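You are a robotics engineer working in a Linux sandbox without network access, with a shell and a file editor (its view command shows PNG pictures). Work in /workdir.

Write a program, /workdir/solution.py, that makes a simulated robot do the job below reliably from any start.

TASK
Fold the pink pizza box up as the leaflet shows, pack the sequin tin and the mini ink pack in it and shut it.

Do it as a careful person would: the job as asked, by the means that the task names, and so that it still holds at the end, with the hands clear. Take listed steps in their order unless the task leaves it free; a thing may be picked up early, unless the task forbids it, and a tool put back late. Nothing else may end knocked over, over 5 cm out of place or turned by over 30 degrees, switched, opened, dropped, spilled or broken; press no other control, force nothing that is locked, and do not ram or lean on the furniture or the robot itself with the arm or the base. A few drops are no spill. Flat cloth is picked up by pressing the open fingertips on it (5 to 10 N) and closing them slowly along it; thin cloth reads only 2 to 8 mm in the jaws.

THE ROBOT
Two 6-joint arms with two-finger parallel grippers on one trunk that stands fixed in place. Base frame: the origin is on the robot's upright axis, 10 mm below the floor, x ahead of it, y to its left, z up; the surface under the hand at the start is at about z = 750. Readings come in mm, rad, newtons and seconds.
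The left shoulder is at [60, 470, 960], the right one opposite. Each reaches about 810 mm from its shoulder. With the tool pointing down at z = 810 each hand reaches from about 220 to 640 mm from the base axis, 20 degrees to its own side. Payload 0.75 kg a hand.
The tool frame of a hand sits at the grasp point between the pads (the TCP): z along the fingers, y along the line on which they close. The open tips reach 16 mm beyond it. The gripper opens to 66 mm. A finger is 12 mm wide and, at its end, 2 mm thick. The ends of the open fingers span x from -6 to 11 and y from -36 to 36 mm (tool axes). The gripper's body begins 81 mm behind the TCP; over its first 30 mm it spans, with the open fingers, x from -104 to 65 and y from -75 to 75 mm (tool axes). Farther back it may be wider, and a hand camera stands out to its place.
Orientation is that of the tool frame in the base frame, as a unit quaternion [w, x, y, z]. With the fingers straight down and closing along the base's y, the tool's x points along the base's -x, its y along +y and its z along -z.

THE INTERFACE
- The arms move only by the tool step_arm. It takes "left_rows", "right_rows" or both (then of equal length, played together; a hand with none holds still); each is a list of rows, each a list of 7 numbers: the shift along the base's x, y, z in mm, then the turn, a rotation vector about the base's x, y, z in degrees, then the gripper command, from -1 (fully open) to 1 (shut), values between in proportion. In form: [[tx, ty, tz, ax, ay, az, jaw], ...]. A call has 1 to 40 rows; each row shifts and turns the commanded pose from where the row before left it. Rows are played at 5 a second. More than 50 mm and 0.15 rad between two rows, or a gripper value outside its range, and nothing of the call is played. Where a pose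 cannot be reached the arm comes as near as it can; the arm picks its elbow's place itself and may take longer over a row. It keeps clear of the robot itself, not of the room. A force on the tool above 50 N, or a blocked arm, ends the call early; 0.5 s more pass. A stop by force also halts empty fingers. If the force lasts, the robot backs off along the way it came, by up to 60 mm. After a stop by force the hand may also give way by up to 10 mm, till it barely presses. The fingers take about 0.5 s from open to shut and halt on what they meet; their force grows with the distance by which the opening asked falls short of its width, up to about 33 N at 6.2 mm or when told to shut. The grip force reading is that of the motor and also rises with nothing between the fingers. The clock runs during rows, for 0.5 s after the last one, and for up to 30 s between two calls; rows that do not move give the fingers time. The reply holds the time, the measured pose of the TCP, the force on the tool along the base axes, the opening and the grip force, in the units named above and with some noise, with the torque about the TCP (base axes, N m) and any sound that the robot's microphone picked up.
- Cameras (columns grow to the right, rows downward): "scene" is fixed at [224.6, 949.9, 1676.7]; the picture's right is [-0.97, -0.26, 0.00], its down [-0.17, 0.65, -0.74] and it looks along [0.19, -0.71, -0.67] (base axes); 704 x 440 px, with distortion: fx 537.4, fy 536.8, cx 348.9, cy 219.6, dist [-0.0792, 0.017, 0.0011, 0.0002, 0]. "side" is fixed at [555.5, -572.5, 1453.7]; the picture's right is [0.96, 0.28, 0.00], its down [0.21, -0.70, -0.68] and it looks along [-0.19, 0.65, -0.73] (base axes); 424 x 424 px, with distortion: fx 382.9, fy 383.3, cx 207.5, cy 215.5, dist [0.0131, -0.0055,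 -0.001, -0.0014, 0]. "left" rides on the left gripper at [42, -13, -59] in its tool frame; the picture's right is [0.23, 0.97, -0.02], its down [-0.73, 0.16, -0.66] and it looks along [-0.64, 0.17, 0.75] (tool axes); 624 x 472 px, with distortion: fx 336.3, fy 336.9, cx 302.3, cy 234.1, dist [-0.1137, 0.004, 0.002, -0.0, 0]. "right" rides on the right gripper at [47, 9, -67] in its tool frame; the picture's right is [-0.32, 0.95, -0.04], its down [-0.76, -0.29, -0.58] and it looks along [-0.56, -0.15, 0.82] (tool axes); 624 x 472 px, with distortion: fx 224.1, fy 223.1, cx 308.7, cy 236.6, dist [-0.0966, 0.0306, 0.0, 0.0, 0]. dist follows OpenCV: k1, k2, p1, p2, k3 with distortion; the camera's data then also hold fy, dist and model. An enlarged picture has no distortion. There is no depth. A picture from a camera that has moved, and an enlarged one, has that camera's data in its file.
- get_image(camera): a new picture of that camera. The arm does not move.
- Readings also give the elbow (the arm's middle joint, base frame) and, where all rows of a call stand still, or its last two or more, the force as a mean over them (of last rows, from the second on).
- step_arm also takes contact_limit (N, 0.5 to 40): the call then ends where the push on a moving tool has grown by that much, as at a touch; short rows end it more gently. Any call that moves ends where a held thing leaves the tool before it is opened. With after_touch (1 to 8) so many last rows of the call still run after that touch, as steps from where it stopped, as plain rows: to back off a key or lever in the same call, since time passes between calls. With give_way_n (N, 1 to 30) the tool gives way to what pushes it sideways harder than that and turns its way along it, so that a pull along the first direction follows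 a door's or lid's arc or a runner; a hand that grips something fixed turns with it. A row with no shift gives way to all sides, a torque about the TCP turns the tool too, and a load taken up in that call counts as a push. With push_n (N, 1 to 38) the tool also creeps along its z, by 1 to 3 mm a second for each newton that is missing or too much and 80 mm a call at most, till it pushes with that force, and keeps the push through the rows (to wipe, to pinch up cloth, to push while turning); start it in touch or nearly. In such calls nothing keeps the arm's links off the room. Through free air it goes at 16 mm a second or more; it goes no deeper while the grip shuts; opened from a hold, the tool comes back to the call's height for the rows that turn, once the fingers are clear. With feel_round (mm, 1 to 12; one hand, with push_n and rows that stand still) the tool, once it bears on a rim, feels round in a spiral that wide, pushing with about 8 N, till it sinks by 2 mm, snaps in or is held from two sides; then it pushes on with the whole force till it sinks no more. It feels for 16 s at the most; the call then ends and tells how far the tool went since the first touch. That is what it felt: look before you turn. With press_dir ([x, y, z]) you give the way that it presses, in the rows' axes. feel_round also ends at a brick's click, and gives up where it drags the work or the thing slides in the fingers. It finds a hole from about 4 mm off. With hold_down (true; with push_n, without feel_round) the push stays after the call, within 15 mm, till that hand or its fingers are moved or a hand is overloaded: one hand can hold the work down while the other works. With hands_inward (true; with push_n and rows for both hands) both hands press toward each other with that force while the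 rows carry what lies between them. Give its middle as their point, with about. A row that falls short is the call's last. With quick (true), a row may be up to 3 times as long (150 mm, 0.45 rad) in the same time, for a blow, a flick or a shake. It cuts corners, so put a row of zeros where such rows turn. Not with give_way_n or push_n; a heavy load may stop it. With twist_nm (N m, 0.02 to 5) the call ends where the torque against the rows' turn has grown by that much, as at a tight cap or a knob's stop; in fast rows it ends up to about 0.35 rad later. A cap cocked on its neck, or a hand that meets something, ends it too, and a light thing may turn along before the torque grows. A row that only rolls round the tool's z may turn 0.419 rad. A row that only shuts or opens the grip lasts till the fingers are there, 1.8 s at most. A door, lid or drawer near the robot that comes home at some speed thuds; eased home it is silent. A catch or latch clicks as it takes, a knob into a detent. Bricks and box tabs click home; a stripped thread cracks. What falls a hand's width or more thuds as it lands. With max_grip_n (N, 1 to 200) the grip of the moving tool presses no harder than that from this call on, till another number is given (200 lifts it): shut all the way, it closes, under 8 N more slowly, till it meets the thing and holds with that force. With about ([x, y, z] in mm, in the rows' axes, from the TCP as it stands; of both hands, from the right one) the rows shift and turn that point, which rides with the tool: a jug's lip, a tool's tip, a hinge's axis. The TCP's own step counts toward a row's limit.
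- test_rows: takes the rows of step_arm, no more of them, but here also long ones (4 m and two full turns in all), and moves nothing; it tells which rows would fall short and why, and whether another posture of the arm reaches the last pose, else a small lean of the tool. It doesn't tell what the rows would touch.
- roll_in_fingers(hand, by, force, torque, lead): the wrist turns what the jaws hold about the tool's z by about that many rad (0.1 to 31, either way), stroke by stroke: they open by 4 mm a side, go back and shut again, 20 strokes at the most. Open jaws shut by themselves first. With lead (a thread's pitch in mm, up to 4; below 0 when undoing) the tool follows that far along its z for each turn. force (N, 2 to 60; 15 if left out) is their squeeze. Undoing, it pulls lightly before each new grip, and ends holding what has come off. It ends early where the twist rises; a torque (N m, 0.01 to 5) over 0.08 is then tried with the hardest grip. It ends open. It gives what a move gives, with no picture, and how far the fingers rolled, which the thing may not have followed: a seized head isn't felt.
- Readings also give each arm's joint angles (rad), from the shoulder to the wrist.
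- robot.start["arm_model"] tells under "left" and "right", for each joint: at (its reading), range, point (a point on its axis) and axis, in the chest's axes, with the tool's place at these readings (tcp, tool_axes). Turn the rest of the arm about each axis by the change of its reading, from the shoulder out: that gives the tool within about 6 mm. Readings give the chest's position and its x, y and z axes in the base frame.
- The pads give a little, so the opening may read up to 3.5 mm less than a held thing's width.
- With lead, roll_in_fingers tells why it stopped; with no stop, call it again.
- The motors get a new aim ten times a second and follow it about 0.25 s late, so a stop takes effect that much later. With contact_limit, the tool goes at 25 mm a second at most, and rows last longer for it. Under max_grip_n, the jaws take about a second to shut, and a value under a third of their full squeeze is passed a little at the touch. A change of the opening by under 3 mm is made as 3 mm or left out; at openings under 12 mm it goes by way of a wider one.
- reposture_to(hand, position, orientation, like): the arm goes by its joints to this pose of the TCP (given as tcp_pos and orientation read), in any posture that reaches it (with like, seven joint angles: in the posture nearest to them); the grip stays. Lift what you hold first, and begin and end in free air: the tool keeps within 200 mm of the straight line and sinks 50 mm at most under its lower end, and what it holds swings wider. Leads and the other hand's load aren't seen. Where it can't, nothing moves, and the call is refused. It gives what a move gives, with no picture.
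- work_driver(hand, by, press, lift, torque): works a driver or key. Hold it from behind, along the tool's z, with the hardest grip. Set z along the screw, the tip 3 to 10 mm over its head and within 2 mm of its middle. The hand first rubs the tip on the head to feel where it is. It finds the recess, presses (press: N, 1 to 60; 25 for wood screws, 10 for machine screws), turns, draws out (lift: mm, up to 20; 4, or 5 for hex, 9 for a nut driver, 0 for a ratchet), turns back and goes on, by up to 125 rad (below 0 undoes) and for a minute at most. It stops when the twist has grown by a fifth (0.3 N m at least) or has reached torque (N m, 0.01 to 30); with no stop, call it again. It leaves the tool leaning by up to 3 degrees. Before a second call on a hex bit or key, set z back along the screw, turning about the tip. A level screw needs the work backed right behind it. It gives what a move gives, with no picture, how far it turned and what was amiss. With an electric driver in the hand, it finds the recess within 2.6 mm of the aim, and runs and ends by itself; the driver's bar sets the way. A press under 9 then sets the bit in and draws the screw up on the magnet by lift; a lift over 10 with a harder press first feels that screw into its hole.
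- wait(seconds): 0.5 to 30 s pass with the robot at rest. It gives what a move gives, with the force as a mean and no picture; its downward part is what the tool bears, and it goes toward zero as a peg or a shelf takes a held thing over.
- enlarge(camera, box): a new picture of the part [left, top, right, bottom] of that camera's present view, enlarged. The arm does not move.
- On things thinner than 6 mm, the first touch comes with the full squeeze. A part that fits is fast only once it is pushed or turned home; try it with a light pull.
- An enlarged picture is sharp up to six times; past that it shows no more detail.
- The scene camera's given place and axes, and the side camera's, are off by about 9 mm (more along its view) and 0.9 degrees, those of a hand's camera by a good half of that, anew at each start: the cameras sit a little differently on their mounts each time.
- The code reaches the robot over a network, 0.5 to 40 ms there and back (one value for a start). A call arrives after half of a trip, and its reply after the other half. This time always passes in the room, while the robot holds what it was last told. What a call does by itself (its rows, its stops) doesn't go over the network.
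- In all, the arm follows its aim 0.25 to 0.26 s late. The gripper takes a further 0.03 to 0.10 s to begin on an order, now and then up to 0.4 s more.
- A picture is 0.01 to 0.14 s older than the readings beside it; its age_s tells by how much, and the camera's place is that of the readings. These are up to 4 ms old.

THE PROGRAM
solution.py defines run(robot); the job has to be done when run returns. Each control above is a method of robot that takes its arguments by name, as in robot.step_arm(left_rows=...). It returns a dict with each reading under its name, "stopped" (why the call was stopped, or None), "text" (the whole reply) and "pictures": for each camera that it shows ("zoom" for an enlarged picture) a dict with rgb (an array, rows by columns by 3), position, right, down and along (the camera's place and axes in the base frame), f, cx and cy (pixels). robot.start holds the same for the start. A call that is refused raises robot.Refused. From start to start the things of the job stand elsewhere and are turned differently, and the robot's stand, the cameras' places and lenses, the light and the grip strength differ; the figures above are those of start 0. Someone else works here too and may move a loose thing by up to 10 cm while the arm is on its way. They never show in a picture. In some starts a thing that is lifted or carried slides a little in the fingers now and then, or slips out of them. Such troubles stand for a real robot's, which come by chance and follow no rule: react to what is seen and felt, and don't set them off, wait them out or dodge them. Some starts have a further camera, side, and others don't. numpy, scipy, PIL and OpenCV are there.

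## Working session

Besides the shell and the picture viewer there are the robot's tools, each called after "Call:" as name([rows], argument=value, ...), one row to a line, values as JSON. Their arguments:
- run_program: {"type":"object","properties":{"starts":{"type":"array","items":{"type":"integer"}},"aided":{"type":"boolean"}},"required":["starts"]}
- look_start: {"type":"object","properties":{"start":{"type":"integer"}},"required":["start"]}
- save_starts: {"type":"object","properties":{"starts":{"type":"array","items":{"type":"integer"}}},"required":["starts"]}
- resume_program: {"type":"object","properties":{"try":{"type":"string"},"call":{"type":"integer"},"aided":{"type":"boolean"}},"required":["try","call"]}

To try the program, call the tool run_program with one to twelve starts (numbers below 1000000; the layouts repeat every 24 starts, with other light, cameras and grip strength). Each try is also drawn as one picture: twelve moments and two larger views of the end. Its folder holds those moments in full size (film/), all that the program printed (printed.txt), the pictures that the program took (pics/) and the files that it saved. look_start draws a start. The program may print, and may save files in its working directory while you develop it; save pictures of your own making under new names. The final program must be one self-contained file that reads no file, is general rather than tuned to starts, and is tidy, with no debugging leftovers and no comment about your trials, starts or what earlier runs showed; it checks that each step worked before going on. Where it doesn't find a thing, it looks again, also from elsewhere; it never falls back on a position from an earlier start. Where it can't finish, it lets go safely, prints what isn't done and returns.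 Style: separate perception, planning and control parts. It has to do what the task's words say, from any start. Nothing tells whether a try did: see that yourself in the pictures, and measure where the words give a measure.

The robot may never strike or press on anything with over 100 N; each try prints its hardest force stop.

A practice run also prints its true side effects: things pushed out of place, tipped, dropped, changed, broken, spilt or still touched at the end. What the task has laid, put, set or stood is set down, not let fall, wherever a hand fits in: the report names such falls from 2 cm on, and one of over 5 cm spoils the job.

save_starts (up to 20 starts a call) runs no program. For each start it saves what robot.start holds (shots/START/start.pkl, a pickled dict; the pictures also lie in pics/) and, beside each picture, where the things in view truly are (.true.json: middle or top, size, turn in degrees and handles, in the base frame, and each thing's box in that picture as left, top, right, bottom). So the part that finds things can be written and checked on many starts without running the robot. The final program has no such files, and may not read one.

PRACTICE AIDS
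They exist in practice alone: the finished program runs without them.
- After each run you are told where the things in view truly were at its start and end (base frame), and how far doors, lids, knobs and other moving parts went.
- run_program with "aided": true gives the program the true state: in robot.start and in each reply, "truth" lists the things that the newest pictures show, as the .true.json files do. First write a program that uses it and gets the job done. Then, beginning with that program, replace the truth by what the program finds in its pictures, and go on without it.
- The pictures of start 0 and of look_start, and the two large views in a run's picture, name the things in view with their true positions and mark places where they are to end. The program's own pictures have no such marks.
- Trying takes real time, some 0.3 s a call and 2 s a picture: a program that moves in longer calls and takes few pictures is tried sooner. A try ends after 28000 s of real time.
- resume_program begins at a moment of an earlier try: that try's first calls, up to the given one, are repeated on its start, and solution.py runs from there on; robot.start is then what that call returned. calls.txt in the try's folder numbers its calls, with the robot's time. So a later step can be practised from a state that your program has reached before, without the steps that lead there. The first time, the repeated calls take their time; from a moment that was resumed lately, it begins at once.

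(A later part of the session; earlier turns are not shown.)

Call:
run_program(starts=[2,8,9,10,11,13,14,15,16,17,18,19], aided=true)

```text
start 2: the program ran to its end; ended at 1538 s after 669 calls; force stops 0; side effects: none; picture: runs/059_start2/film.png
truly, at the start (base frame, mm): pink pizza box middle [452.0, 291.0, 744.0], turned 126.0 degrees; sequin tin middle [396.0, -136.0, 760.0], turned 54.0 degrees; pink pizza box inside top [451.0, 291.0, 745.0], turned 126.0 degrees; mini ink pack middle [486.0, -98.0, 760.0], turned 29.0 degrees; pink pizza box right front ear middle [462.0, 432.0, 744.0], turned to -0.0 degrees (shut 90.0, open 0.0); pink pizza box right side middle [388.0, 378.0, 744.0], turned to -0.0 degrees (shut 90.0, open 0.0); iron stand base middle [504.0, -618.0, 794.0], turned -70.0 degrees; pink pizza box front wall middle [525.0, 345.0, 744.0], turned to -0.0 degrees (shut 90.0, open 0.0); brass tube middle [508.0, -738.0, 775.0], turned -137.0 degrees; pink pizza box wall top middle [548.0, 362.0, 744.0], turned to 0.0 degrees (shut 90.0, open 0.0); pink dotty washi roll middle [449.0, -757.0, 750.0], turned 46.0 degrees; pink pizza box right back ear middle [316.0, 324.0, 744.0], turned to 0.0 degrees (shut 90.0, open 0.0); pink pizza box inner wall middle [570.0, 379.0, 744.0], turned to 0.0 degrees (shut 90.0, open 0.0); pink pizza box back wall middle [379.0, 238.0, 744.0], turned to -0.0 degrees (shut 90.0, open 0.0); pink pizza box left front ear middle [589.0, 260.0, 744.0], turned to -0.0 degrees (shut 90.0, open 0.0); pink pizza box left side middle [515.0, 205.0, 744.0], turned to -0.0 degrees (shut 90.0, open 0.0)
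truly, at the end (base frame, mm): pink pizza box middle [353.0, 115.0, 744.0], turned -7.0 degrees; sequin tin middle [386.0, 118.0, 753.0], turned 55.0 degrees; pink pizza box inside top [353.0, 116.0, 745.0], turned -7.0 degrees; mini ink pack middle [322.0, 122.0, 753.0], turned 84.0 degrees; purple dotty washi roll middle [412.0, -372.0, 750.0], turned 14.0 degrees; small project board middle [438.0, -127.0, 748.0], turned -51.0 degrees; green dotty washi roll middle [474.0, -435.0, 750.0], turned -147.0 degrees; teal dotty washi roll middle [536.0, -348.0, 750.0], turned -135.0 degrees; pink pizza box back wall middle [362.0, 180.0, 770.0], turned to 87.8 degrees (shut 90.0, open 0.0); pink pizza box left back ear middle [308.0, 184.0, 770.0], turned to 89.5 degrees (shut 90.0, open 0.0); pink pizza box lid middle [354.0, 121.0, 793.0], turned to 95.0 degrees (shut 90.0, open 0.0); pink pizza box right back ear middle [413.0, 170.0, 769.0], turned to 89.6 degrees (shut 90.0, open 0.0); orange dotty washi roll middle [554.0, -417.0, 750.0], turned 130.0 degrees; pink pizza box left lid wing middle [277.0, 128.0, 773.0], turned to 89.8 degrees (shut 90.0, open 0.0); pink pizza box left side middle [273.0, 126.0, 770.0], turned to 89.8 degrees (shut 90.0, open 0.0); pink pizza box right lid wing middle [429.0, 108.0, 773.0], turned to 93.6 degrees (shut 90.0, open 0.0)
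truly, parts that move: pink pizza box right front ear turns from 90 (shut) to 0 (open) degrees: -0 at the start, -0.2 to 149.4 on the way, 89.6 at the end; pink pizza box right side turns from 90 (shut) to 0 (open) degrees: -0 at the start, -0 to 136.4 on the way, 91.3 at the end; pink pizza box front wall turns from 90 (shut) to 0 (open) degrees: -0 at the start, -0.6 to 90.5 on the way, 89.5 at the end; pink pizza box wall top turns from 90 (shut) to 0 (open) degrees: 0 at the start, -4.6 to 97 on the way, 96.3 at the end; pink pizza box right back ear turns from 90 (shut) to 0 (open) degrees: 0 at the start, -0.8 to 149.8 on the way, 89.6 at the end; pink pizza box inner wall turns from 90 (shut) to 0 (open) degrees: 0 at the start, -4.5 to 128.3 on the way, 82.9 at the end; pink pizza box back wall turns from 90 (shut) to 0 (open) degrees: -0 at the start, -1.3 to 90.5 on the way, 87.8 at the end; pink pizza box left front ear turns from 90 (shut) to 0 (open) degrees: -0 at the start, -0.4 to 148.1 on the way, 89.6 at the end
DONE

start 8: the program ran to its end; ended at 1523 s after 691 calls; force stops 1, the hardest at 50 N; side effects: none; picture: runs/059_start8/film.png
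truly, at the start (base frame, mm): pink pizza box middle [481.0, 96.0, 747.0], turned -20.0 degrees; sequin tin middle [405.0, -165.0, 762.0], turned -2.0 degrees; pink pizza box inside top [482.0, 97.0, 748.0], turned -20.0 degrees; mini ink pack middle [472.0, -229.0, 762.0], turned -143.0 degrees; small project board middle [449.0, -207.0, 750.0], turned -111.0 degrees; pink pizza box left side middle [381.0, 133.0, 747.0], turned to -0.0 degrees (shut 90.0, open 0.0); pink pizza box inner wall middle [430.0, -42.0, 747.0], turned to 0.0 degrees (shut 90.0, open 0.0); pink pizza box left back ear middle [413.0, 218.0, 747.0], turned to 0.0 degrees (shut 90.0, open 0.0); pink pizza box left front ear middle [349.0, 48.0, 747.0], turned to -0.0 degrees (shut 90.0, open 0.0); pink pizza box wall top middle [440.0, -16.0, 747.0], turned to -0.0 degrees (shut 90.0, open 0.0); pink pizza box front wall middle [450.0, 11.0, 747.0], turned to -0.0 degrees (shut 90.0, open 0.0); pink pizza box left lid wing middle [454.0, 300.0, 747.0], turned to 0.0 degrees (shut 90.0, open 0.0); pink pizza box back wall middle [513.0, 181.0, 747.0], turned to -0.0 degrees (shut 90.0, open 0.0); pink pizza box right front ear middle [549.0, -27.0, 747.0], turned to -0.0 degrees (shut 90.0, open 0.0); pink pizza box lid middle [543.0, 262.0, 747.0], turned to 0.0 degrees (shut 90.0, open 0.0); purple dotty washi roll middle [314.0, -520.0, 754.0], turned -11.0 degrees
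truly, at the end (base frame, mm): pink pizza box middle [377.0, 98.0, 747.0], turned -8.0 degrees; sequin tin middle [405.0, 107.0, 756.0], turned -39.0 degrees; pink pizza box inside top [378.0, 99.0, 748.0], turned -8.0 degrees; mini ink pack middle [346.0, 105.0, 756.0], turned -98.0 degrees; small project board middle [449.0, -207.0, 750.0], turned -111.0 degrees; purple dotty washi roll middle [314.0, -520.0, 754.0], turned -11.0 degrees; pink pizza box left back ear middle [333.0, 167.0, 773.0], turned to 89.5 degrees (shut 90.0, open 0.0); pink pizza box back wall middle [386.0, 163.0, 773.0], turned to 87.8 degrees (shut 90.0, open 0.0); pink pizza box lid middle [378.0, 103.0, 796.0], turned to 95.0 degrees (shut 90.0, open 0.0); pink pizza box wall top middle [369.0, 36.0, 799.0], turned to 96.8 degrees (shut 90.0, open 0.0); teal dotty washi roll middle [405.0, -538.0, 754.0], turned -162.0 degrees; pink pizza box right back ear middle [438.0, 153.0, 773.0], turned to 89.5 degrees (shut 90.0, open 0.0); pink pizza box front wall middle [369.0, 33.0, 773.0], turned to 89.5 degrees (shut 90.0, open 0.0); pink pizza box left lid wing middle [301.0, 111.0, 776.0], turned to 90.7 degrees (shut 90.0, open 0.0); pink pizza box inner wall middle [370.0, 38.0, 773.0], turned to 82.3 degrees (shut 90.0, open 0.0); pink pizza box left side middle [297.0, 108.0, 773.0], turned to 89.8 degrees (shut 90.0, open 0.0)
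truly, parts that move: pink pizza box left side turns from 90 (shut) to 0 (open) degrees: -0 at the start, -0 to 136.4 on the way, 89.8 at the end; pink pizza box inner wall turns from 90 (shut) to 0 (open) degrees: 0 at the start, -4.3 to 130.7 on the way, 82.3 at the end; pink pizza box left back ear turns from 90 (shut) to 0 (open) degrees: 0 at the start, -0.2 to 146.3 on the way, 89.5 at the end; pink pizza box left front ear turns from 90 (shut) to 0 (open) degrees: -0 at the start, -0.3 to 150.1 on the way, 89.6 at the end; pink pizza box wall top turns from 90 (shut) to 0 (open) degrees: -0 at the start, -4.6 to 97.1 on the way, 96.8 at the end; pink pizza box front wall turns from 90 (shut) to 0 (open) degrees: -0 at the start, -0.1 to 90.5 on the way, 89.5 at the end; pink pizza box left lid wing turns from 90 (shut) to 0 (open) degrees: 0 at the start, 0 to 152.9 on the way, 90.7 at the end; pink pizza box back wall turns from 90 (shut) to 0 (open) degrees: -0 at the start, -1.3 to 90.5 on the way, 87.8 at the end
DONE

start 9: the program ran to its end; ended at 1351 s after 579 calls; force stops 0; side effects: none; picture: runs/059_start9/film.png
truly, at the start (base frame, mm): pink pizza box middle [478.0, 149.0, 736.0], turned 30.0 degrees; sequin tin middle [359.0, -158.0, 751.0], turned 58.0 degrees; pink pizza box inside top [477.0, 150.0, 737.0], turned 30.0 degrees; mini ink pack middle [338.0, -232.0, 752.0], turned -20.0 degrees; small project board middle [352.0, -185.0, 739.0], turned -179.0 degrees; pink pizza box left back ear middle [340.0, 173.0, 736.0], turned to 0.0 degrees (shut 90.0, open 0.0); pink pizza box left side middle [385.0, 95.0, 736.0], turned to -0.0 degrees (shut 90.0, open 0.0); pink pizza box left lid wing middle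 [302.0, 257.0, 736.0], turned to 0.0 degrees (shut 90.0, open 0.0); pink pizza box back wall middle [432.0, 227.0, 736.0], turned to -0.0 degrees (shut 90.0, open 0.0); pink pizza box left front ear middle [431.0, 16.0, 736.0], turned to -0.0 degrees (shut 90.0, open 0.0); pink pizza box lid middle [388.0, 303.0, 736.0], turned to 0.0 degrees (shut 90.0, open 0.0); pink pizza box front wall middle [523.0, 71.0, 736.0], turned to -0.0 degrees (shut 90.0, open 0.0); pink pizza box wall top middle [537.0, 46.0, 736.0], turned to -0.0 degrees (shut 90.0, open 0.0); pink pizza box lid flap middle [346.0, 374.0, 736.0], turned to 0.0 degrees (shut 90.0, open 0.0); pink pizza box inner wall middle [552.0, 22.0, 736.0], turned to -0.0 degrees (shut 90.0, open 0.0); pink pizza box right back ear middle [524.0, 281.0, 736.0], turned to 0.0 degrees (shut 90.0, open 0.0)
truly, at the end (base frame, mm): pink pizza box middle [376.0, 99.0, 736.0], turned -6.0 degrees; sequin tin middle [409.0, 101.0, 745.0], turned 61.0 degrees; pink pizza box inside top [376.0, 100.0, 737.0], turned -6.0 degrees; mini ink pack middle [345.0, 106.0, 746.0], turned -97.0 degrees; small project board middle [352.0, -185.0, 739.0], turned -179.0 degrees; purple dotty washi roll middle [372.0, -473.0, 743.0], turned -96.0 degrees; pink pizza box back wall middle [382.0, 164.0, 763.0], turned to 87.8 degrees (shut 90.0, open 0.0); pink pizza box left back ear middle [329.0, 167.0, 762.0], turned to 89.5 degrees (shut 90.0, open 0.0); pink pizza box lid middle [376.0, 104.0, 785.0], turned to 95.0 degrees (shut 90.0, open 0.0); pink pizza box right back ear middle [434.0, 156.0, 762.0], turned to 89.6 degrees (shut 90.0, open 0.0); teal dotty washi roll middle [444.0, -491.0, 743.0], turned -151.0 degrees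; pink pizza box wall top middle [369.0, 37.0, 788.0], turned to 96.2 degrees (shut 90.0, open 0.0); pink pizza box left lid wing middle [299.0, 110.0, 766.0], turned to 90.4 degrees (shut 90.0, open 0.0); pink pizza box left side middle [295.0, 107.0, 763.0], turned to 89.8 degrees (shut 90.0, open 0.0); pink pizza box front wall middle [369.0, 35.0, 763.0], turned to 89.5 degrees (shut 90.0, open 0.0); pink pizza box right lid wing middle [453.0, 94.0, 766.0], turned to 89.1 degrees (shut 90.0, open 0.0)
truly, parts that move: pink pizza box left back ear turns from 90 (shut) to 0 (open) degrees: 0 at the start, -0.3 to 146.3 on the way, 89.5 at the end; pink pizza box left side turns from 90 (shut) to 0 (open) degrees: -0 at the start, -0 to 135.2 on the way, 89.8 at the end; pink pizza box left lid wing turns from 90 (shut) to 0 (open) degrees: 0 at the start, 0 to 153.2 on the way, 90.4 at the end; pink pizza box back wall turns from 90 (shut) to 0 (open) degrees: -0 at the start, -0.5 to 90.5 on the way, 87.8 at the end; pink pizza box left front ear turns from 90 (shut) to 0 (open) degrees: -0 at the start, -0.1 to 148.5 on the way, 89.6 at the end; pink pizza box lid turns from 90 (shut) to 0 (open) degrees: 0 at the start, -21.6 to 95.1 on the way, 95 at the end; pink pizza box front wall turns from 90 (shut) to 0 (open) degrees: -0 at the start, -1.8 to 91.1 on the way, 89.5 at the end; pink pizza box wall top turns from 90 (shut) to 0 (open) degrees: -0 at the start, -4.6 to 97.1 on the way, 96.2 at the end
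DONE

start 10: the program ran to its end; ended at 1488 s after 706 calls; force stops 0; side effects: none; picture: runs/059_start10/film.png
truly, at the start (base frame, mm): pink pizza box middle [309.0, 173.0, 736.0], turned -6.0 degrees; sequin tin middle [311.0, -204.0, 751.0], turned 57.0 degrees; pink pizza box inside top [309.0, 174.0, 737.0], turned -6.0 degrees; mini ink pack middle [307.0, -111.0, 751.0], turned -144.0 degrees; small project board middle [307.0, -169.0, 739.0], turned -2.0 degrees; tea towel middle [587.0, -220.0, 762.0], its own corners [[568.0, -176.0, 740.0], [677.0, -195.0, 746.0], [690.0, -259.0, 819.0], [489.0, -322.0, 747.0]], 23% lying open; grey tub middle [584.0, -202.0, 775.0], turned -97.0 degrees; pink pizza box inner wall middle [295.0, 26.0, 736.0], turned to 0.0 degrees (shut 90.0, open 0.0); pink pizza box front wall middle [300.0, 82.0, 736.0], turned to -0.0 degrees (shut 90.0, open 0.0); pink pizza box wall top middle [297.0, 54.0, 736.0], turned to -0.0 degrees (shut 90.0, open 0.0); pink pizza box left front ear middle [194.0, 92.0, 736.0], turned to -0.0 degrees (shut 90.0, open 0.0); pink pizza box left side middle [202.0, 183.0, 736.0], turned to -0.0 degrees (shut 90.0, open 0.0); pink pizza box right front ear middle [406.0, 71.0, 736.0], turned to -0.0 degrees (shut 90.0, open 0.0); pink pizza box right side middle [415.0, 162.0, 736.0], turned to -0.0 degrees (shut 90.0, open 0.0); pink pizza box back wall middle [318.0, 263.0, 736.0], turned to -0.0 degrees (shut 90.0, open 0.0); teal dotty washi roll middle [323.0, -479.0, 742.0], turned -113.0 degrees
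truly, at the end (base frame, mm): pink pizza box middle [358.0, 122.0, 736.0], turned -13.0 degrees; sequin tin middle [387.0, 117.0, 745.0], turned 65.0 degrees; pink pizza box inside top [358.0, 123.0, 737.0], turned -13.0 degrees; mini ink pack middle [320.0, 128.0, 745.0], turned 77.0 degrees; small project board middle [307.0, -169.0, 739.0], turned -2.0 degrees; teal dotty washi roll middle [323.0, -479.0, 742.0], turned -113.0 degrees; purple dotty washi roll middle [185.0, -449.0, 742.0], turned -54.0 degrees; tea towel middle [592.0, -222.0, 761.0], its own corners [[574.0, -178.0, 740.0], [683.0, -199.0, 746.0], [694.0, -263.0, 819.0], [489.0, -321.0, 745.0]], 23% lying open; grey tub middle [589.0, -204.0, 775.0], turned -99.0 degrees; pink pizza box wall top middle [332.0, 9.0, 753.0], turned to 45.4 degrees (shut 90.0, open 0.0); pink pizza box inner wall middle [336.0, 26.0, 773.0], turned to 73.7 degrees (shut 90.0, open 0.0); keeper bar middle [411.0, -527.0, 740.0], turned -119.0 degrees; pink pizza box back wall middle [372.0, 186.0, 762.0], turned to 88.0 degrees (shut 90.0, open 0.0); pink pizza box left back ear middle [319.0, 194.0, 762.0], turned to 91.5 degrees (shut 90.0, open 0.0); orange dotty washi roll middle [298.0, -547.0, 742.0], turned 144.0 degrees; pink pizza box lid middle [359.0, 127.0, 784.0], turned to 95.1 degrees (shut 90.0, open 0.0)
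truly, parts that move: pink pizza box inner wall turns from 90 (shut) to 0 (open) degrees: 0 at the start, -6.4 to 131 on the way, 73.7 at the end; pink pizza box front wall turns from 90 (shut) to 0 (open) degrees: -0 at the start, -1.9 to 91.3 on the way, 16.7 at the end; pink pizza box wall top turns from 90 (shut) to 0 (open) degrees: -0 at the start, -4.8 to 87.6 on the way, 45.4 at the end; pink pizza box left front ear turns from 90 (shut) to 0 (open) degrees: -0 at the start, -0 to 147 on the way, 82.7 at the end; pink pizza box left side turns from 90 (shut) to 0 (open) degrees: -0 at the start, -0 to 134.8 on the way, 89.7 at the end; pink pizza box right front ear turns from 90 (shut) to 0 (open) degrees: -0 at the start, -0.9 to 149.7 on the way, 82.7 at the end; pink pizza box right side turns from 90 (shut) to 0 (open) degrees: -0 at the start, -0 to 136.3 on the way, 89.7 at the end; pink pizza box back wall turns from 90 (shut) to 0 (open) degrees: -0 at the start, -0.9 to 90.5 on the way, 88 at the end
DONE

start 11: the program ran to its end; ended at 1395 s after 598 calls; force stops 0; side effects: none; picture: runs/059_start11/film.png
truly, at the start (base frame, mm): pink pizza box middle [389.0, 116.0, 734.0], turned -20.0 degrees; sequin tin middle [299.0, -220.0, 750.0], turned 43.0 degrees; pink pizza box inside top [389.0, 117.0, 735.0], turned -20.0 degrees; mini ink pack middle [403.0, -251.0, 750.0], turned -15.0 degrees; small project board middle [349.0, -252.0, 737.0], turned -116.0 degrees; pink pizza box inner wall middle [339.0, -23.0, 734.0], turned to 0.0 degrees (shut 90.0, open 0.0); pink pizza box left front ear middle [257.0, 66.0, 734.0], turned to -0.0 degrees (shut 90.0, open 0.0); pink pizza box wall top middle [348.0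, 4.0, 734.0], turned to -0.0 degrees (shut 90.0, open 0.0); pink pizza box left side middle [288.0, 152.0, 734.0], turned to -0.0 degrees (shut 90.0, open 0.0); pink pizza box front wall middle [358.0, 30.0, 734.0], turned to -0.0 degrees (shut 90.0, open 0.0); pink pizza box right front ear middle [458.0, -6.0, 734.0], turned to -0.0 degrees (shut 90.0, open 0.0); pink pizza box left back ear middle [319.0, 237.0, 734.0], turned to 0.0 degrees (shut 90.0, open 0.0); pink pizza box back wall middle [419.0, 201.0, 734.0], turned to -0.0 degrees (shut 90.0, open 0.0); pink pizza box right side middle [489.0, 79.0, 734.0], turned to -0.0 degrees (shut 90.0, open 0.0); pink pizza box right back ear middle [520.0, 164.0, 734.0], turned to 0.0 degrees (shut 90.0, open 0.0); pink pizza box left lid wing middle [359.0, 319.0, 734.0], turned to 0.0 degrees (shut 90.0, open 0.0)
truly, at the end (base frame, mm): pink pizza box middle [383.0, 93.0, 734.0], turned -6.0 degrees; sequin tin middle [411.0, 93.0, 744.0], turned 41.0 degrees; pink pizza box inside top [383.0, 94.0, 735.0], turned -6.0 degrees; mini ink pack middle [352.0, 100.0, 744.0], turned 82.0 degrees; small project board middle [349.0, -252.0, 737.0], turned -116.0 degrees; pink pizza box left back ear middle [337.0, 161.0, 760.0], turned to 89.5 degrees (shut 90.0, open 0.0); pink pizza box back wall middle [390.0, 158.0, 760.0], turned to 87.8 degrees (shut 90.0, open 0.0); pink pizza box lid middle [384.0, 98.0, 783.0], turned to 95.0 degrees (shut 90.0, open 0.0); pink pizza box right back ear middle [443.0, 149.0, 760.0], turned to 89.5 degrees (shut 90.0, open 0.0); pink pizza box wall top middle [376.0, 31.0, 786.0], turned to 95.7 degrees (shut 90.0, open 0.0); pink pizza box left lid wing middle [306.0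, 105.0, 763.0], turned to 89.0 degrees (shut 90.0, open 0.0); pink pizza box left side middle [302.0, 102.0, 760.0], turned to 89.8 degrees (shut 90.0, open 0.0); pink pizza box front wall middle [376.0, 29.0, 760.0], turned to 89.5 degrees (shut 90.0, open 0.0); pink pizza box left front ear middle [324.0, 37.0, 760.0], turned to 89.6 degrees (shut 90.0, open 0.0); grey tub middle [621.0, -311.0, 773.0], turned -97.0 degrees; pink pizza box inner wall middle [376.0, 34.0, 760.0], turned to 83.6 degrees (shut 90.0, open 0.0)
truly, parts that move: pink pizza box inner wall turns from 90 (shut) to 0 (open) degrees: 0 at the start, 0 to 131.3 on the way, 83.6 at the end; pink pizza box left front ear turns from 90 (shut) to 0 (open) degrees: -0 at the start, -0.3 to 149 on the way, 89.6 at the end; pink pizza box wall top turns from 90 (shut) to 0 (open) degrees: -0 at the start, -4.6 to 97 on the way, 95.7 at the end; pink pizza box left side turns from 90 (shut) to 0 (open) degrees: -0 at the start, -0 to 134.5 on the way, 89.8 at the end; pink pizza box front wall turns from 90 (shut) to 0 (open) degrees: -0 at the start, -3.8 to 90.5 on the way, 89.5 at the end; pink pizza box right front ear turns from 90 (shut) to 0 (open) degrees: -0 at the start, -0.4 to 147.9 on the way, 89.6 at the end; pink pizza box left back ear turns from 90 (shut) to 0 (open) degrees: 0 at the start, -0.1 to 146.8 on the way, 89.5 at the end; pink pizza box back wall turns from 90 (shut) to 0 (open) degrees: -0 at the start, -1.3 to 90.6 on the way, 87.8 at the end
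DONE

start 13: the program ran to its end; ended at 1605 s after 741 calls; force stops 3, the hardest at 50 N; side effects: none; picture: runs/059_start13/film.png
truly, at the start (base frame, mm): pink pizza box middle [347.0, 165.0, 744.0], turned 5.0 degrees; sequin tin middle [397.0, -33.0, 761.0], turned 95.0 degrees; pink pizza box inside top [347.0, 166.0, 745.0], turned 5.0 degrees; mini ink pack middle [448.0, -100.0, 760.0], turned -62.0 degrees; pink pizza box back wall middle [339.0, 255.0, 744.0], turned to 0.0 degrees (shut 90.0, open 0.0); pink pizza box right back ear middle [445.0, 264.0, 744.0], turned to 0.0 degrees (shut 90.0, open 0.0); pink pizza box right side middle [453.0, 174.0, 744.0], turned to 0.0 degrees (shut 90.0, open 0.0); pink pizza box lid middle [331.0, 342.0, 744.0], turned to 0.0 degrees (shut 90.0, open 0.0); pink pizza box left back ear middle [233.0, 245.0, 744.0], turned to -0.0 degrees (shut 90.0, open 0.0); pink pizza box left side middle [240.0, 155.0, 744.0], turned to -0.0 degrees (shut 90.0, open 0.0); pink pizza box front wall middle [355.0, 74.0, 744.0], turned to 0.0 degrees (shut 90.0, open 0.0); pink pizza box right lid wing middle [428.0, 354.0, 744.0], turned to 0.0 degrees (shut 90.0, open 0.0); small project board middle [431.0, -85.0, 748.0], turned -137.0 degrees; pink pizza box right front ear middle [461.0, 83.0, 744.0], turned to -0.0 degrees (shut 90.0, open 0.0); pink pizza box wall top middle [357.0, 46.0, 744.0], turned to -0.1 degrees (shut 90.0, open 0.0); pink pizza box inner wall middle [360.0, 18.0, 744.0], turned to -0.1 degrees (shut 90.0, open 0.0)
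truly, at the end (base frame, mm): pink pizza box middle [383.0, 139.0, 744.0], turned 2.0 degrees; sequin tin middle [415.0, 134.0, 753.0], turned 99.0 degrees; pink pizza box inside top [383.0, 140.0, 745.0], turned 2.0 degrees; mini ink pack middle [350.0, 121.0, 753.0], turned -84.0 degrees; pink pizza box lid flap middle [381.0, 199.0, 923.0], turned to 0.2 degrees (shut 90.0, open 0.0); purple dotty washi roll middle [448.0, -379.0, 750.0], turned -11.0 degrees; pink pizza box lid middle [380.0, 220.0, 843.0], turned to 53.9 degrees (shut 90.0, open 0.0); pink pizza box left lid wing middle [303.0, 198.0, 841.0], turned to 88.1 degrees (shut 90.0, open 0.0); small project board middle [424.0, -89.0, 747.0], turned -134.0 degrees; pink pizza box right lid wing middle [459.0, 203.0, 841.0], turned to 88.1 degrees (shut 90.0, open 0.0); teal dotty washi roll middle [550.0, -425.0, 750.0], turned -121.0 degrees; pink pizza box back wall middle [380.0, 220.0, 764.0], turned to 51.0 degrees (shut 90.0, open 0.0); pink pizza box left back ear middle [327.0, 200.0, 769.0], turned to 87.7 degrees (shut 90.0, open 0.0); orange dotty washi roll middle [512.0, -498.0, 750.0], turned 178.0 degrees; pink pizza box right back ear middle [434.0, 204.0, 769.0], turned to 87.7 degrees (shut 90.0, open 0.0); green dotty washi roll middle [421.0, -548.0, 750.0], turned -101.0 degrees
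truly, parts that move: pink pizza box back wall turns from 90 (shut) to 0 (open) degrees: 0 at the start, -0.8 to 90.5 on the way, 51 at the end; pink pizza box right back ear turns from 90 (shut) to 0 (open) degrees: 0 at the start, 0 to 144.6 on the way, 87.7 at the end; pink pizza box right side turns from 90 (shut) to 0 (open) degrees: 0 at the start, 0 to 135.2 on the way, 89.9 at the end; pink pizza box lid turns from 90 (shut) to 0 (open) degrees: 0 at the start, -3.5 to 92.2 on the way, 53.9 at the end; pink pizza box left back ear turns from 90 (shut) to 0 (open) degrees: -0 at the start, -0.8 to 146 on the way, 87.7 at the end; pink pizza box left side turns from 90 (shut) to 0 (open) degrees: -0 at the start, -0 to 136.1 on the way, 89.8 at the end; pink pizza box front wall turns from 90 (shut) to 0 (open) degrees: 0 at the start, -2.1 to 90.5 on the way, 89.5 at the end; pink pizza box right lid wing turns from 90 (shut) to 0 (open) degrees: 0 at the start, 0 to 152.1 on the way, 88.1 at the end
FAILED shut the lid does not stay shut

start 14: the program ran to its end; ended at 1748 s after 818 calls; force stops 0; side effects: none; picture: runs/059_start14/film.png
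truly, at the start (base frame, mm): pink pizza box middle [399.0, 142.0, 736.0], turned 1.0 degrees; sequin tin middle [368.0, -232.0, 751.0], turned -52.0 degrees; pink pizza box inside top [399.0, 144.0, 737.0], turned 1.0 degrees; mini ink pack middle [313.0, -201.0, 751.0], turned -121.0 degrees; pink pizza box left side middle [292.0, 140.0, 736.0], turned to -0.0 degrees (shut 90.0, open 0.0); pink pizza box left front ear middle [294.0, 49.0, 736.0], turned to -0.0 degrees (shut 90.0, open 0.0); pink pizza box front wall middle [401.0, 52.0, 736.0], turned to -0.0 degrees (shut 90.0, open 0.0); pink pizza box wall top middle [402.0, 23.0, 736.0], turned to -0.0 degrees (shut 90.0, open 0.0); pink pizza box inner wall middle [402.0, -5.0, 736.0], turned to -0.0 degrees (shut 90.0, open 0.0); pink pizza box left back ear middle [291.0, 230.0, 736.0], turned to 0.0 degrees (shut 90.0, open 0.0); pink pizza box back wall middle [398.0, 233.0, 736.0], turned to -0.0 degrees (shut 90.0, open 0.0); pink pizza box right side middle [506.0, 144.0, 736.0], turned to -0.0 degrees (shut 90.0, open 0.0); pink pizza box right front ear middle [508.0, 53.0, 736.0], turned to -0.0 degrees (shut 90.0, open 0.0); small project board middle [340.0, -218.0, 739.0], turned 66.0 degrees; pink pizza box right back ear middle [504.0, 234.0, 736.0], turned to 0.0 degrees (shut 90.0, open 0.0); pink pizza box left lid wing middle [299.0, 322.0, 736.0], turned to 0.0 degrees (shut 90.0, open 0.0)
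truly, at the end (base frame, mm): pink pizza box middle [402.0, 167.0, 736.0], turned -23.0 degrees; sequin tin middle [428.0, 159.0, 745.0], turned -54.0 degrees; pink pizza box inside top [402.0, 169.0, 737.0], turned -23.0 degrees; mini ink pack middle [369.0, 176.0, 746.0], turned -112.0 degrees; pink pizza box lid flap middle [389.0, 136.0, 886.0], turned to 6.3 degrees (shut 90.0, open 0.0); small project board middle [339.0, -218.0, 739.0], turned 66.0 degrees; pink pizza box lid middle [412.0, 193.0, 830.0], turned to 54.1 degrees (shut 90.0, open 0.0); pink pizza box left lid wing middle [334.0, 208.0, 818.0], turned to 89.2 degrees (shut 90.0, open 0.0); pink pizza box right lid wing middle [478.0, 149.0, 818.0], turned to 90.5 degrees (shut 90.0, open 0.0); pink pizza box left back ear middle [377.0, 246.0, 762.0], turned to 89.2 degrees (shut 90.0, open 0.0); pink pizza box back wall middle [428.0, 230.0, 762.0], turned to 82.0 degrees (shut 90.0, open 0.0); pink pizza box wall top middle [378.0, 110.0, 788.0], turned to 94.9 degrees (shut 90.0, open 0.0); pink pizza box left side middle [327.0, 199.0, 762.0], turned to 89.8 degrees (shut 90.0, open 0.0); pink pizza box right back ear middle [475.0, 205.0, 762.0], turned to 89.4 degrees (shut 90.0, open 0.0); pink pizza box left front ear middle [330.0, 130.0, 762.0], turned to 89.6 degrees (shut 90.0, open 0.0); pink pizza box right side middle [476.0, 137.0, 762.0], turned to 90.8 degrees (shut 90.0, open 0.0)
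truly, parts that move: pink pizza box left side turns from 90 (shut) to 0 (open) degrees: -0 at the start, -0 to 135.5 on the way, 89.8 at the end; pink pizza box left front ear turns from 90 (shut) to 0 (open) degrees: -0 at the start, -0.1 to 146.3 on the way, 89.6 at the end; pink pizza box front wall turns from 90 (shut) to 0 (open) degrees: -0 at the start, -2.9 to 90.7 on the way, 89.5 at the end; pink pizza box wall top turns from 90 (shut) to 0 (open) degrees: -0 at the start, -4.4 to 96.9 on the way, 94.9 at the end; pink pizza box inner wall turns from 90 (shut) to 0 (open) degrees: -0 at the start, -5.6 to 134.6 on the way, 84.2 at the end; pink pizza box left back ear turns from 90 (shut) to 0 (open) degrees: 0 at the start, -0.2 to 147.6 on the way, 89.2 at the end; pink pizza box back wall turns from 90 (shut) to 0 (open) degrees: -0 at the start, -0.7 to 90.5 on the way, 82 at the end; pink pizza box right side turns from 90 (shut) to 0 (open) degrees: -0 at the start, -0 to 137.2 on the way, 90.8 at the end
FAILED shut the lid does not stay shut

start 15: the program ran to its end; ended at 1371 s after 610 calls; force stops 0; side effects: none; picture: runs/059_start15/film.png
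truly, at the start (base frame, mm): pink pizza box middle [326.0, 93.0, 738.0], turned -26.0 degrees; sequin tin middle [308.0, -245.0, 752.0], turned 22.0 degrees; pink pizza box inside top [326.0, 94.0, 739.0], turned -26.0 degrees; mini ink pack middle [380.0, -286.0, 753.0], turned -137.0 degrees; small project board middle [361.0, -273.0, 741.0], turned -105.0 degrees; pink pizza box right side middle [422.0, 45.0, 738.0], turned to -0.0 degrees (shut 90.0, open 0.0); pink pizza box front wall middle [285.0, 12.0, 738.0], turned to -0.0 degrees (shut 90.0, open 0.0); pink pizza box right front ear middle [381.0, -36.0, 738.0], turned to -0.0 degrees (shut 90.0, open 0.0); pink pizza box wall top middle [273.0, -13.0, 738.0], turned to -0.0 degrees (shut 90.0, open 0.0); pink pizza box back wall middle [366.0, 174.0, 738.0], turned to -0.0 degrees (shut 90.0, open 0.0); pink pizza box right back ear middle [461.0, 126.0, 738.0], turned to 0.0 degrees (shut 90.0, open 0.0); pink pizza box inner wall middle [260.0, -39.0, 738.0], turned to -0.0 degrees (shut 90.0, open 0.0); pink pizza box left side middle [230.0, 141.0, 738.0], turned to -0.0 degrees (shut 90.0, open 0.0); pink pizza box left front ear middle [189.0, 59.0, 738.0], turned to -0.0 degrees (shut 90.0, open 0.0); pink pizza box left back ear middle [270.0, 221.0, 738.0], turned to 0.0 degrees (shut 90.0, open 0.0); pink pizza box lid middle [405.0, 252.0, 738.0], turned to 0.0 degrees (shut 90.0, open 0.0)
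truly, at the end (base frame, mm): pink pizza box middle [371.0, 128.0, 738.0], turned -14.0 degrees; sequin tin middle [400.0, 120.0, 746.0], turned 16.0 degrees; pink pizza box inside top [371.0, 129.0, 739.0], turned -14.0 degrees; mini ink pack middle [339.0, 135.0, 747.0], turned -102.0 degrees; small project board middle [361.0, -273.0, 741.0], turned -105.0 degrees; teal dotty washi roll middle [393.0, -496.0, 744.0], turned -119.0 degrees; pink pizza box left back ear middle [334.0, 201.0, 763.0], turned to 89.5 degrees (shut 90.0, open 0.0); pink pizza box back wall middle [387.0, 191.0, 764.0], turned to 87.8 degrees (shut 90.0, open 0.0); purple dotty washi roll middle [312.0, -526.0, 744.0], turned -22.0 degrees; pink pizza box lid middle [372.0, 133.0, 787.0], turned to 95.0 degrees (shut 90.0, open 0.0); pink pizza box right back ear middle [437.0, 176.0, 763.0], turned to 89.5 degrees (shut 90.0, open 0.0); pink pizza box left lid wing middle [296.0, 149.0, 767.0], turned to 88.1 degrees (shut 90.0, open 0.0); pink pizza box left side middle [292.0, 147.0, 764.0], turned to 89.8 degrees (shut 90.0, open 0.0); tea towel middle [640.0, -257.0, 763.0], its own corners [[618.0, -215.0, 741.0], [728.0, -226.0, 748.0], [746.0, -288.0, 821.0], [550.0, -366.0, 749.0]], 23% lying open; grey tub middle [636.0, -240.0, 777.0], turned -93.0 degrees; pink pizza box wall top middle [357.0, 67.0, 789.0], turned to 96.6 degrees (shut 90.0, open 0.0)
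truly, parts that move: pink pizza box right side turns from 90 (shut) to 0 (open) degrees: -0 at the start, -0 to 136.5 on the way, 90.5 at the end; pink pizza box front wall turns from 90 (shut) to 0 (open) degrees: -0 at the start, -5.3 to 90.6 on the way, 89.5 at the end; pink pizza box right front ear turns from 90 (shut) to 0 (open) degrees: -0 at the start, -0.5 to 147.6 on the way, 89.6 at the end; pink pizza box wall top turns from 90 (shut) to 0 (open) degrees: -0 at the start, -4.4 to 97.1 on the way, 96.6 at the end; pink pizza box back wall turns from 90 (shut) to 0 (open) degrees: -0 at the start, -1.1 to 90.5 on the way, 87.8 at the end; pink pizza box right back ear turns from 90 (shut) to 0 (open) degrees: 0 at the start, 0 to 150 on the way, 89.5 at the end; pink pizza box inner wall turns from 90 (shut) to 0 (open) degrees: -0 at the start, -2.8 to 126.2 on the way, 82.6 at the end; pink pizza box left side turns from 90 (shut) to 0 (open) degrees: -0 at the start, -0 to 136.3 on the way, 89.8 at the end
DONE

start 16: the program ran to its end; ended at 844 s after 575 calls; force stops 0; side effects: none; picture: runs/059_start16/film.png
truly, at the start (base frame, mm): pink pizza box middle [388.0, 100.0, 747.0], turned -42.0 degrees; sequin tin middle [312.0, -162.0, 761.0], turned -176.0 degrees; pink pizza box inside top [389.0, 101.0, 748.0], turned -42.0 degrees; mini ink pack middle [279.0, -236.0, 762.0], turned 18.0 degrees; pink pizza box left side middle [308.0, 171.0, 747.0], turned to -0.0 degrees (shut 90.0, open 0.0); tea towel middle [606.0, -390.0, 773.0], its own corners [[591.0, -345.0, 751.0], [698.0, -375.0, 757.0], [705.0, -439.0, 830.0], [498.0, -483.0, 758.0]], 23% lying open; grey tub middle [604.0, -372.0, 786.0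], turned -103.0 degrees; pink pizza box left front ear middle [247.0, 103.0, 747.0], turned to -0.0 degrees (shut 90.0, open 0.0); pink pizza box front wall middle [327.0, 32.0, 747.0], turned to -0.0 degrees (shut 90.0, open 0.0); pink pizza box wall top middle [308.0, 11.0, 747.0], turned to -0.0 degrees (shut 90.0, open 0.0); pink pizza box left back ear middle [369.0, 238.0, 747.0], turned to 0.0 degrees (shut 90.0, open 0.0); pink pizza box back wall middle [449.0, 167.0, 747.0], turned to -0.0 degrees (shut 90.0, open 0.0); pink pizza box inner wall middle [290.0, -10.0, 747.0], turned to 0.0 degrees (shut 90.0, open 0.0); pink pizza box right side middle [468.0, 28.0, 747.0], turned to -0.0 degrees (shut 90.0, open 0.0); pink pizza box right front ear middle [406.0, -40.0, 747.0], turned to -0.0 degrees (shut 90.0, open 0.0); pink pizza box right back ear middle [528.0, 95.0, 747.0], turned to 0.0 degrees (shut 90.0, open 0.0)
truly, at the end (base frame, mm): pink pizza box middle [364.0, 134.0, 747.0], turned -48.0 degrees; sequin tin middle [312.0, -162.0, 761.0], turned -176.0 degrees; pink pizza box inside top [365.0, 135.0, 748.0], turned -48.0 degrees; mini ink pack middle [279.0, -236.0, 762.0], turned 18.0 degrees; small project board middle [281.0, -214.0, 750.0], turned 150.0 degrees; pink pizza box left back ear middle [361.0, 272.0, 757.0], turned to 0.0 degrees (shut 90.0, open 0.0); pink pizza box left lid wing middle [434.0, 327.0, 747.0], turned to 0.0 degrees (shut 90.0, open 0.0); pink pizza box left side middle [294.0, 212.0, 757.0], turned to 22.2 degrees (shut 90.0, open 0.0); pink pizza box back wall middle [432.0, 195.0, 747.0], turned to 0.0 degrees (shut 90.0, open 0.0); pink pizza box lid middle [497.0, 253.0, 747.0], turned to -0.0 degrees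 (shut 90.0, open 0.0); pink pizza box lid flap middle [558.0, 308.0, 747.0], turned to 0.0 degrees (shut 90.0, open 0.0); pink pizza box left front ear middle [226.0, 151.0, 757.0], turned to 0.0 degrees (shut 90.0, open 0.0); pink pizza box right lid wing middle [564.0, 183.0, 747.0], turned to 0.0 degrees (shut 90.0, open 0.0); pink pizza box right front ear middle [368.0, -6.0, 747.0], turned to 0.0 degrees (shut 90.0, open 0.0); pink pizza box right back ear middle [503.0, 115.0, 747.0], turned to 0.1 degrees (shut 90.0, open 0.0); grey tub middle [604.0, -372.0, 786.0], turned -103.0 degrees
truly, parts that move: pink pizza box left side turns from 90 (shut) to 0 (open) degrees: -0 at the start, -0 to 44.3 on the way, 22.2 at the end; pink pizza box left front ear turns from 90 (shut) to 0 (open) degrees: -0 at the start, -0 to -0 on the way, 0 at the end; pink pizza box front wall turns from 90 (shut) to 0 (open) degrees: -0 at the start, -0 to 0.1 on the way, 0 at the end; pink pizza box wall top turns from 90 (shut) to 0 (open) degrees: -0 at the start, -0 to -0 on the way, 0 at the end; pink pizza box left back ear turns from 90 (shut) to 0 (open) degrees: 0 at the start, 0 to 0.1 on the way, 0 at the end; pink pizza box back wall turns from 90 (shut) to 0 (open) degrees: -0 at the start, -0 to -0 on the way, 0 at the end; pink pizza box inner wall turns from 90 (shut) to 0 (open) degrees: 0 at the start, 0 to 0 on the way, 0 at the end; pink pizza box right side turns from 90 (shut) to 0 (open) degrees: -0 at the start, -0 to -0 on the way, 0 at the end
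FAILED fold_side_walls the left side does not stay up

start 17: the program did not end by itself; ended at 756 s after 284 calls; force stops 0; side effects: none; picture: runs/059_start17/film.png
truly, at the start (base frame, mm): pink pizza box middle [309.0, 43.0, 738.0], turned -7.0 degrees; sequin tin middle [443.0, -301.0, 752.0], turned -84.0 degrees; pink pizza box inside top [310.0, 45.0, 739.0], turned -7.0 degrees; mini ink pack middle [332.0, -324.0, 753.0], turned 147.0 degrees; pink pizza box right side middle [416.0, 31.0, 738.0], turned to -0.0 degrees (shut 90.0, open 0.0); pink pizza box back wall middle [320.0, 133.0, 738.0], turned to -0.0 degrees (shut 90.0, open 0.0); small project board middle [382.0, -301.0, 741.0], turned 96.0 degrees; pink pizza box front wall middle [299.0, -47.0, 738.0], turned to -0.0 degrees (shut 90.0, open 0.0); pink pizza box right back ear middle [426.0, 120.0, 738.0], turned to 0.0 degrees (shut 90.0, open 0.0); pink pizza box right front ear middle [405.0, -60.0, 738.0], turned to -0.0 degrees (shut 90.0, open 0.0); pink pizza box wall top middle [295.0, -75.0, 738.0], turned to -0.0 degrees (shut 90.0, open 0.0); pink pizza box left side middle [203.0, 56.0, 738.0], turned to -0.0 degrees (shut 90.0, open 0.0); pink pizza box inner wall middle [292.0, -103.0, 738.0], turned to -0.0 degrees (shut 90.0, open 0.0); pink pizza box left back ear middle [214.0, 145.0, 738.0], turned to 0.0 degrees (shut 90.0, open 0.0); pink pizza box left front ear middle [193.0, -35.0, 738.0], turned to -0.0 degrees (shut 90.0, open 0.0); pink pizza box lid middle [330.0, 220.0, 738.0], turned to 0.0 degrees (shut 90.0, open 0.0)
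truly, at the end (base frame, mm): pink pizza box middle [388.0, 218.0, 738.0], turned 4.0 degrees; sequin tin middle [443.0, -301.0, 752.0], turned -84.0 degrees; pink pizza box inside top [388.0, 219.0, 739.0], turned 4.0 degrees; mini ink pack middle [332.0, -324.0, 753.0], turned 147.0 degrees; small project board middle [382.0, -301.0, 741.0], turned 96.0 degrees; pink pizza box right back ear middle [441.0, 284.0, 767.0], turned to 89.2 degrees (shut 90.0, open 0.0); pink pizza box left back ear middle [325.0, 276.0, 769.0], turned to 87.7 degrees (shut 90.0, open 0.0); pink pizza box lid middle [375.0, 395.0, 738.0], turned to -0.0 degrees (shut 90.0, open 0.0); pink pizza box lid flap middle [369.0, 477.0, 738.0], turned to 0.0 degrees (shut 90.0, open 0.0); pink pizza box back wall middle [382.0, 308.0, 738.0], turned to 0.0 degrees (shut 90.0, open 0.0); pink pizza box right lid wing middle [472.0, 405.0, 738.0], turned to 0.4 degrees (shut 90.0, open 0.0); pink pizza box left lid wing middle [278.0, 391.0, 738.0], turned to 0.5 degrees (shut 90.0, open 0.0); pink pizza box right side middle [473.0, 224.0, 764.0], turned to 81.6 degrees (shut 90.0, open 0.0); pink pizza box left side middle [302.0, 211.0, 764.0], turned to 78.3 degrees (shut 90.0, open 0.0); pink pizza box right front ear middle [449.0, 159.0, 768.0], turned to 89.0 degrees (shut 90.0, open 0.0); pink pizza box left front ear middle [336.0, 151.0, 769.0], turned to 88.7 degrees (shut 90.0, open 0.0)
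truly, parts that move: pink pizza box right side turns from 90 (shut) to 0 (open) degrees: -0 at the start, -0 to 136.8 on the way, 81.6 at the end; pink pizza box back wall turns from 90 (shut) to 0 (open) degrees: -0 at the start, -0.8 to 0.5 on the way, 0 at the end; pink pizza box front wall turns from 90 (shut) to 0 (open) degrees: -0 at the start, -3.6 to 61.1 on the way, 32.3 at the end; pink pizza box right back ear turns from 90 (shut) to 0 (open) degrees: 0 at the start, -0.7 to 149.7 on the way, 89.2 at the end; pink pizza box right front ear turns from 90 (shut) to 0 (open) degrees: -0 at the start, -0.2 to 149.3 on the way, 89 at the end; pink pizza box wall top turns from 90 (shut) to 0 (open) degrees: -0 at the start, -4.4 to 2.1 on the way, 0.9 at the end; pink pizza box left side turns from 90 (shut) to 0 (open) degrees: -0 at the start, -0 to 135.6 on the way, 78.3 at the end; pink pizza box inner wall turns from 90 (shut) to 0 (open) degrees: -0 at the start, -0 to 43 on the way, 14 at the end

start 18: the program ran to its end; ended at 1399 s after 616 calls; force stops 0; side effects: none; picture: runs/059_start18/film.png
truly, at the start (base frame, mm): pink pizza box middle [453.0, -5.0, 746.0], turned 5.0 degrees; sequin tin middle [440.0, -311.0, 762.0], turned -104.0 degrees; pink pizza box inside top [453.0, -4.0, 747.0], turned 5.0 degrees; mini ink pack middle [393.0, -227.0, 763.0], turned -105.0 degrees; pink pizza box left side middle [346.0, -15.0, 746.0], turned to 0.0 degrees (shut 90.0, open 0.0); pink pizza box left back ear middle [338.0, 75.0, 746.0], turned to 0.0 degrees (shut 90.0, open 0.0); pink pizza box back wall middle [445.0, 85.0, 746.0], turned to 0.0 degrees (shut 90.0, open 0.0); pink pizza box left front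 ear middle [355.0, -106.0, 746.0], turned to -0.0 degrees (shut 90.0, open 0.0); pink pizza box left lid wing middle [340.0, 166.0, 746.0], turned to 0.0 degrees (shut 90.0, open 0.0); pink pizza box front wall middle [461.0, -96.0, 746.0], turned to -0.0 degrees (shut 90.0, open 0.0); pink pizza box lid middle [437.0, 172.0, 746.0], turned to -0.0 degrees (shut 90.0, open 0.0); pink pizza box wall top middle [463.0, -124.0, 746.0], turned to -0.0 degrees (shut 90.0, open 0.0); pink pizza box right side middle [559.0, 4.0, 746.0], turned to -0.0 degrees (shut 90.0, open 0.0); pink pizza box inner wall middle [466.0, -152.0, 746.0], turned to 0.0 degrees (shut 90.0, open 0.0); pink pizza box right back ear middle [551.0, 94.0, 746.0], turned to -0.0 degrees (shut 90.0, open 0.0); small project board middle [415.0, -263.0, 750.0], turned 30.0 degrees
truly, at the end (base frame, mm): pink pizza box middle [373.0, 120.0, 746.0], turned -15.0 degrees; sequin tin middle [404.0, 118.0, 756.0], turned -103.0 degrees; pink pizza box inside top [373.0, 122.0, 747.0], turned -15.0 degrees; mini ink pack middle [343.0, 130.0, 755.0], turned -104.0 degrees; small project board middle [409.0, -267.0, 749.0], turned 30.0 degrees; pink pizza box left back ear middle [338.0, 195.0, 772.0], turned to 89.5 degrees (shut 90.0, open 0.0); pink pizza box back wall middle [390.0, 184.0, 772.0], turned to 87.8 degrees (shut 90.0, open 0.0); pink pizza box lid middle [375.0, 126.0, 795.0], turned to 95.0 degrees (shut 90.0, open 0.0); pink pizza box right back ear middle [441.0, 167.0, 771.0], turned to 89.5 degrees (shut 90.0, open 0.0); pink pizza box left lid wing middle [299.0, 144.0, 775.0], turned to 90.7 degrees (shut 90.0, open 0.0); pink pizza box left side middle [295.0, 142.0, 772.0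], turned to 89.8 degrees (shut 90.0, open 0.0); pink pizza box wall top middle [357.0, 60.0, 798.0], turned to 95.8 degrees (shut 90.0, open 0.0); pink pizza box right lid wing middle [449.0, 103.0, 775.0], turned to 90.4 degrees (shut 90.0, open 0.0); pink pizza box right front ear middle [406.0, 47.0, 771.0], turned to 89.6 degrees (shut 90.0, open 0.0); teal dotty washi roll middle [401.0, -568.0, 753.0], turned -115.0 degrees; pink pizza box front wall middle [356.0, 58.0, 772.0], turned to 89.5 degrees (shut 90.0, open 0.0)
truly, parts that move: pink pizza box left side turns from 90 (shut) to 0 (open) degrees: 0 at the start, 0 to 135.8 on the way, 89.8 at the end; pink pizza box left back ear turns from 90 (shut) to 0 (open) degrees: 0 at the start, -0.1 to 145.7 on the way, 89.5 at the end; pink pizza box back wall turns from 90 (shut) to 0 (open) degrees: 0 at the start, -0.8 to 90.5 on the way, 87.8 at the end; pink pizza box left front ear turns from 90 (shut) to 0 (open) degrees: -0 at the start, -0.3 to 147.3 on the way, 89.6 at the end; pink pizza box left lid wing turns from 90 (shut) to 0 (open) degrees: 0 at the start, 0 to 152.9 on the way, 90.7 at the end; pink pizza box front wall turns from 90 (shut) to 0 (open) degrees: -0 at the start, -3.8 to 90.5 on the way, 89.5 at the end; pink pizza box lid turns from 90 (shut) to 0 (open) degrees: -0 at the start, -5.9 to 95.1 on the way, 95 at the end; pink pizza box wall top turns from 90 (shut) to 0 (open) degrees: -0 at the start, -4.7 to 96.9 on the way, 95.8 at the end
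DONE

start 19: the program ran to its end; ended at 1209 s after 554 calls; force stops 4, the hardest at 82 N; side effects: none; picture: runs/059_start19/film.png
truly, at the start (base frame, mm): pink pizza box middle [453.0, 149.0, 734.0], turned -16.0 degrees; sequin tin middle [405.0, -235.0, 748.0], turned -99.0 degrees; pink pizza box inside top [453.0, 150.0, 735.0], turned -16.0 degrees; mini ink pack middle [444.0, -311.0, 749.0], turned 141.0 degrees; pink pizza box left side middle [350.0, 178.0, 734.0], turned to -0.0 degrees (shut 90.0, open 0.0); pink pizza box left front ear middle [325.0, 90.0, 734.0], turned to -0.0 degrees (shut 90.0, open 0.0); pink pizza box left back ear middle [375.0, 265.0, 734.0], turned to 0.0 degrees (shut 90.0, open 0.0); pink pizza box front wall middle [428.0, 62.0, 734.0], turned to -0.0 degrees (shut 90.0, open 0.0); pink pizza box back wall middle [478.0, 236.0, 734.0], turned to -0.0 degrees (shut 90.0, open 0.0); pink pizza box wall top middle [420.0, 34.0, 734.0], turned to -0.0 degrees (shut 90.0, open 0.0); pink pizza box inner wall middle [413.0, 7.0, 734.0], turned to -0.0 degrees (shut 90.0, open 0.0); small project board middle [431.0, -258.0, 737.0], turned -147.0 degrees; pink pizza box right side middle [556.0, 120.0, 734.0], turned to -0.0 degrees (shut 90.0, open 0.0); pink pizza box left lid wing middle [409.0, 350.0, 734.0], turned to 0.0 degrees (shut 90.0, open 0.0); pink pizza box lid middle [501.0, 320.0, 734.0], turned to 0.0 degrees (shut 90.0, open 0.0); pink pizza box right front ear middle [531.0, 32.0, 734.0], turned to -0.0 degrees (shut 90.0, open 0.0)
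truly, at the end (base frame, mm): pink pizza box middle [372.0, 118.0, 734.0], turned 3.0 degrees; sequin tin middle [405.0, -235.0, 748.0], turned -99.0 degrees; pink pizza box inside top [372.0, 119.0, 735.0], turned 3.0 degrees; mini ink pack middle [444.0, -311.0, 749.0], turned 141.0 degrees; pink pizza box left lid wing middle [284.0, 289.0, 777.0], turned to 88.6 degrees (shut 90.0, open 0.0); small project board middle [431.0, -258.0, 737.0], turned -147.0 degrees; pink pizza box right lid wing middle [439.0, 298.0, 777.0], turned to 89.9 degrees (shut 90.0, open 0.0); pink pizza box lid middle [362.0, 290.0, 758.0], turned to -25.3 degrees (shut 90.0, open 0.0); pink pizza box lid flap middle [357.0, 373.0, 758.0], turned to -2.1 degrees (shut 90.0, open 0.0); pink pizza box left back ear middle [315.0, 179.0, 760.0], turned to 86.9 degrees (shut 90.0, open 0.0); pink pizza box back wall middle [367.0, 206.0, 745.0], turned to 26.2 degrees (shut 90.0, open 0.0); pink pizza box right back ear middle [421.0, 185.0, 759.0], turned to 86.5 degrees (shut 90.0, open 0.0); pink pizza box left side middle [291.0, 113.0, 760.0], turned to 89.8 degrees (shut 90.0, open 0.0); pink pizza box right side middle [453.0, 123.0, 760.0], turned to 90.4 degrees (shut 90.0, open 0.0); pink pizza box wall top middle [376.0, 56.0, 786.0], turned to 96.9 degrees (shut 90.0, open 0.0); pink pizza box inner wall middle [376.0, 58.0, 760.0], turned to 83.1 degrees (shut 90.0, open 0.0)
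truly, parts that move: pink pizza box left side turns from 90 (shut) to 0 (open) degrees: -0 at the start, -0 to 136.2 on the way, 89.8 at the end; pink pizza box left front ear turns from 90 (shut) to 0 (open) degrees: -0 at the start, -0.5 to 144.5 on the way, 89.6 at the end; pink pizza box left back ear turns from 90 (shut) to 0 (open) degrees: 0 at the start, 0 to 145.9 on the way, 86.9 at the end; pink pizza box front wall turns from 90 (shut) to 0 (open) degrees: -0 at the start, -2.2 to 90.5 on the way, 89.5 at the end; pink pizza box back wall turns from 90 (shut) to 0 (open) degrees: -0 at the start, -1.3 to 75.1 on the way, 26.2 at the end; pink pizza box wall top turns from 90 (shut) to 0 (open) degrees: -0 at the start, -4.8 to 97 on the way, 96.9 at the end; pink pizza box inner wall turns from 90 (shut) to 0 (open) degrees: -0 at the start, -0 to 133 on the way, 83.1 at the end; pink pizza box right side turns from 90 (shut) to 0 (open) degrees: -0 at the start, -0 to 135.6 on the way, 90.4 at the end
FAILED fold_lid the lid flap does not stay folded
```

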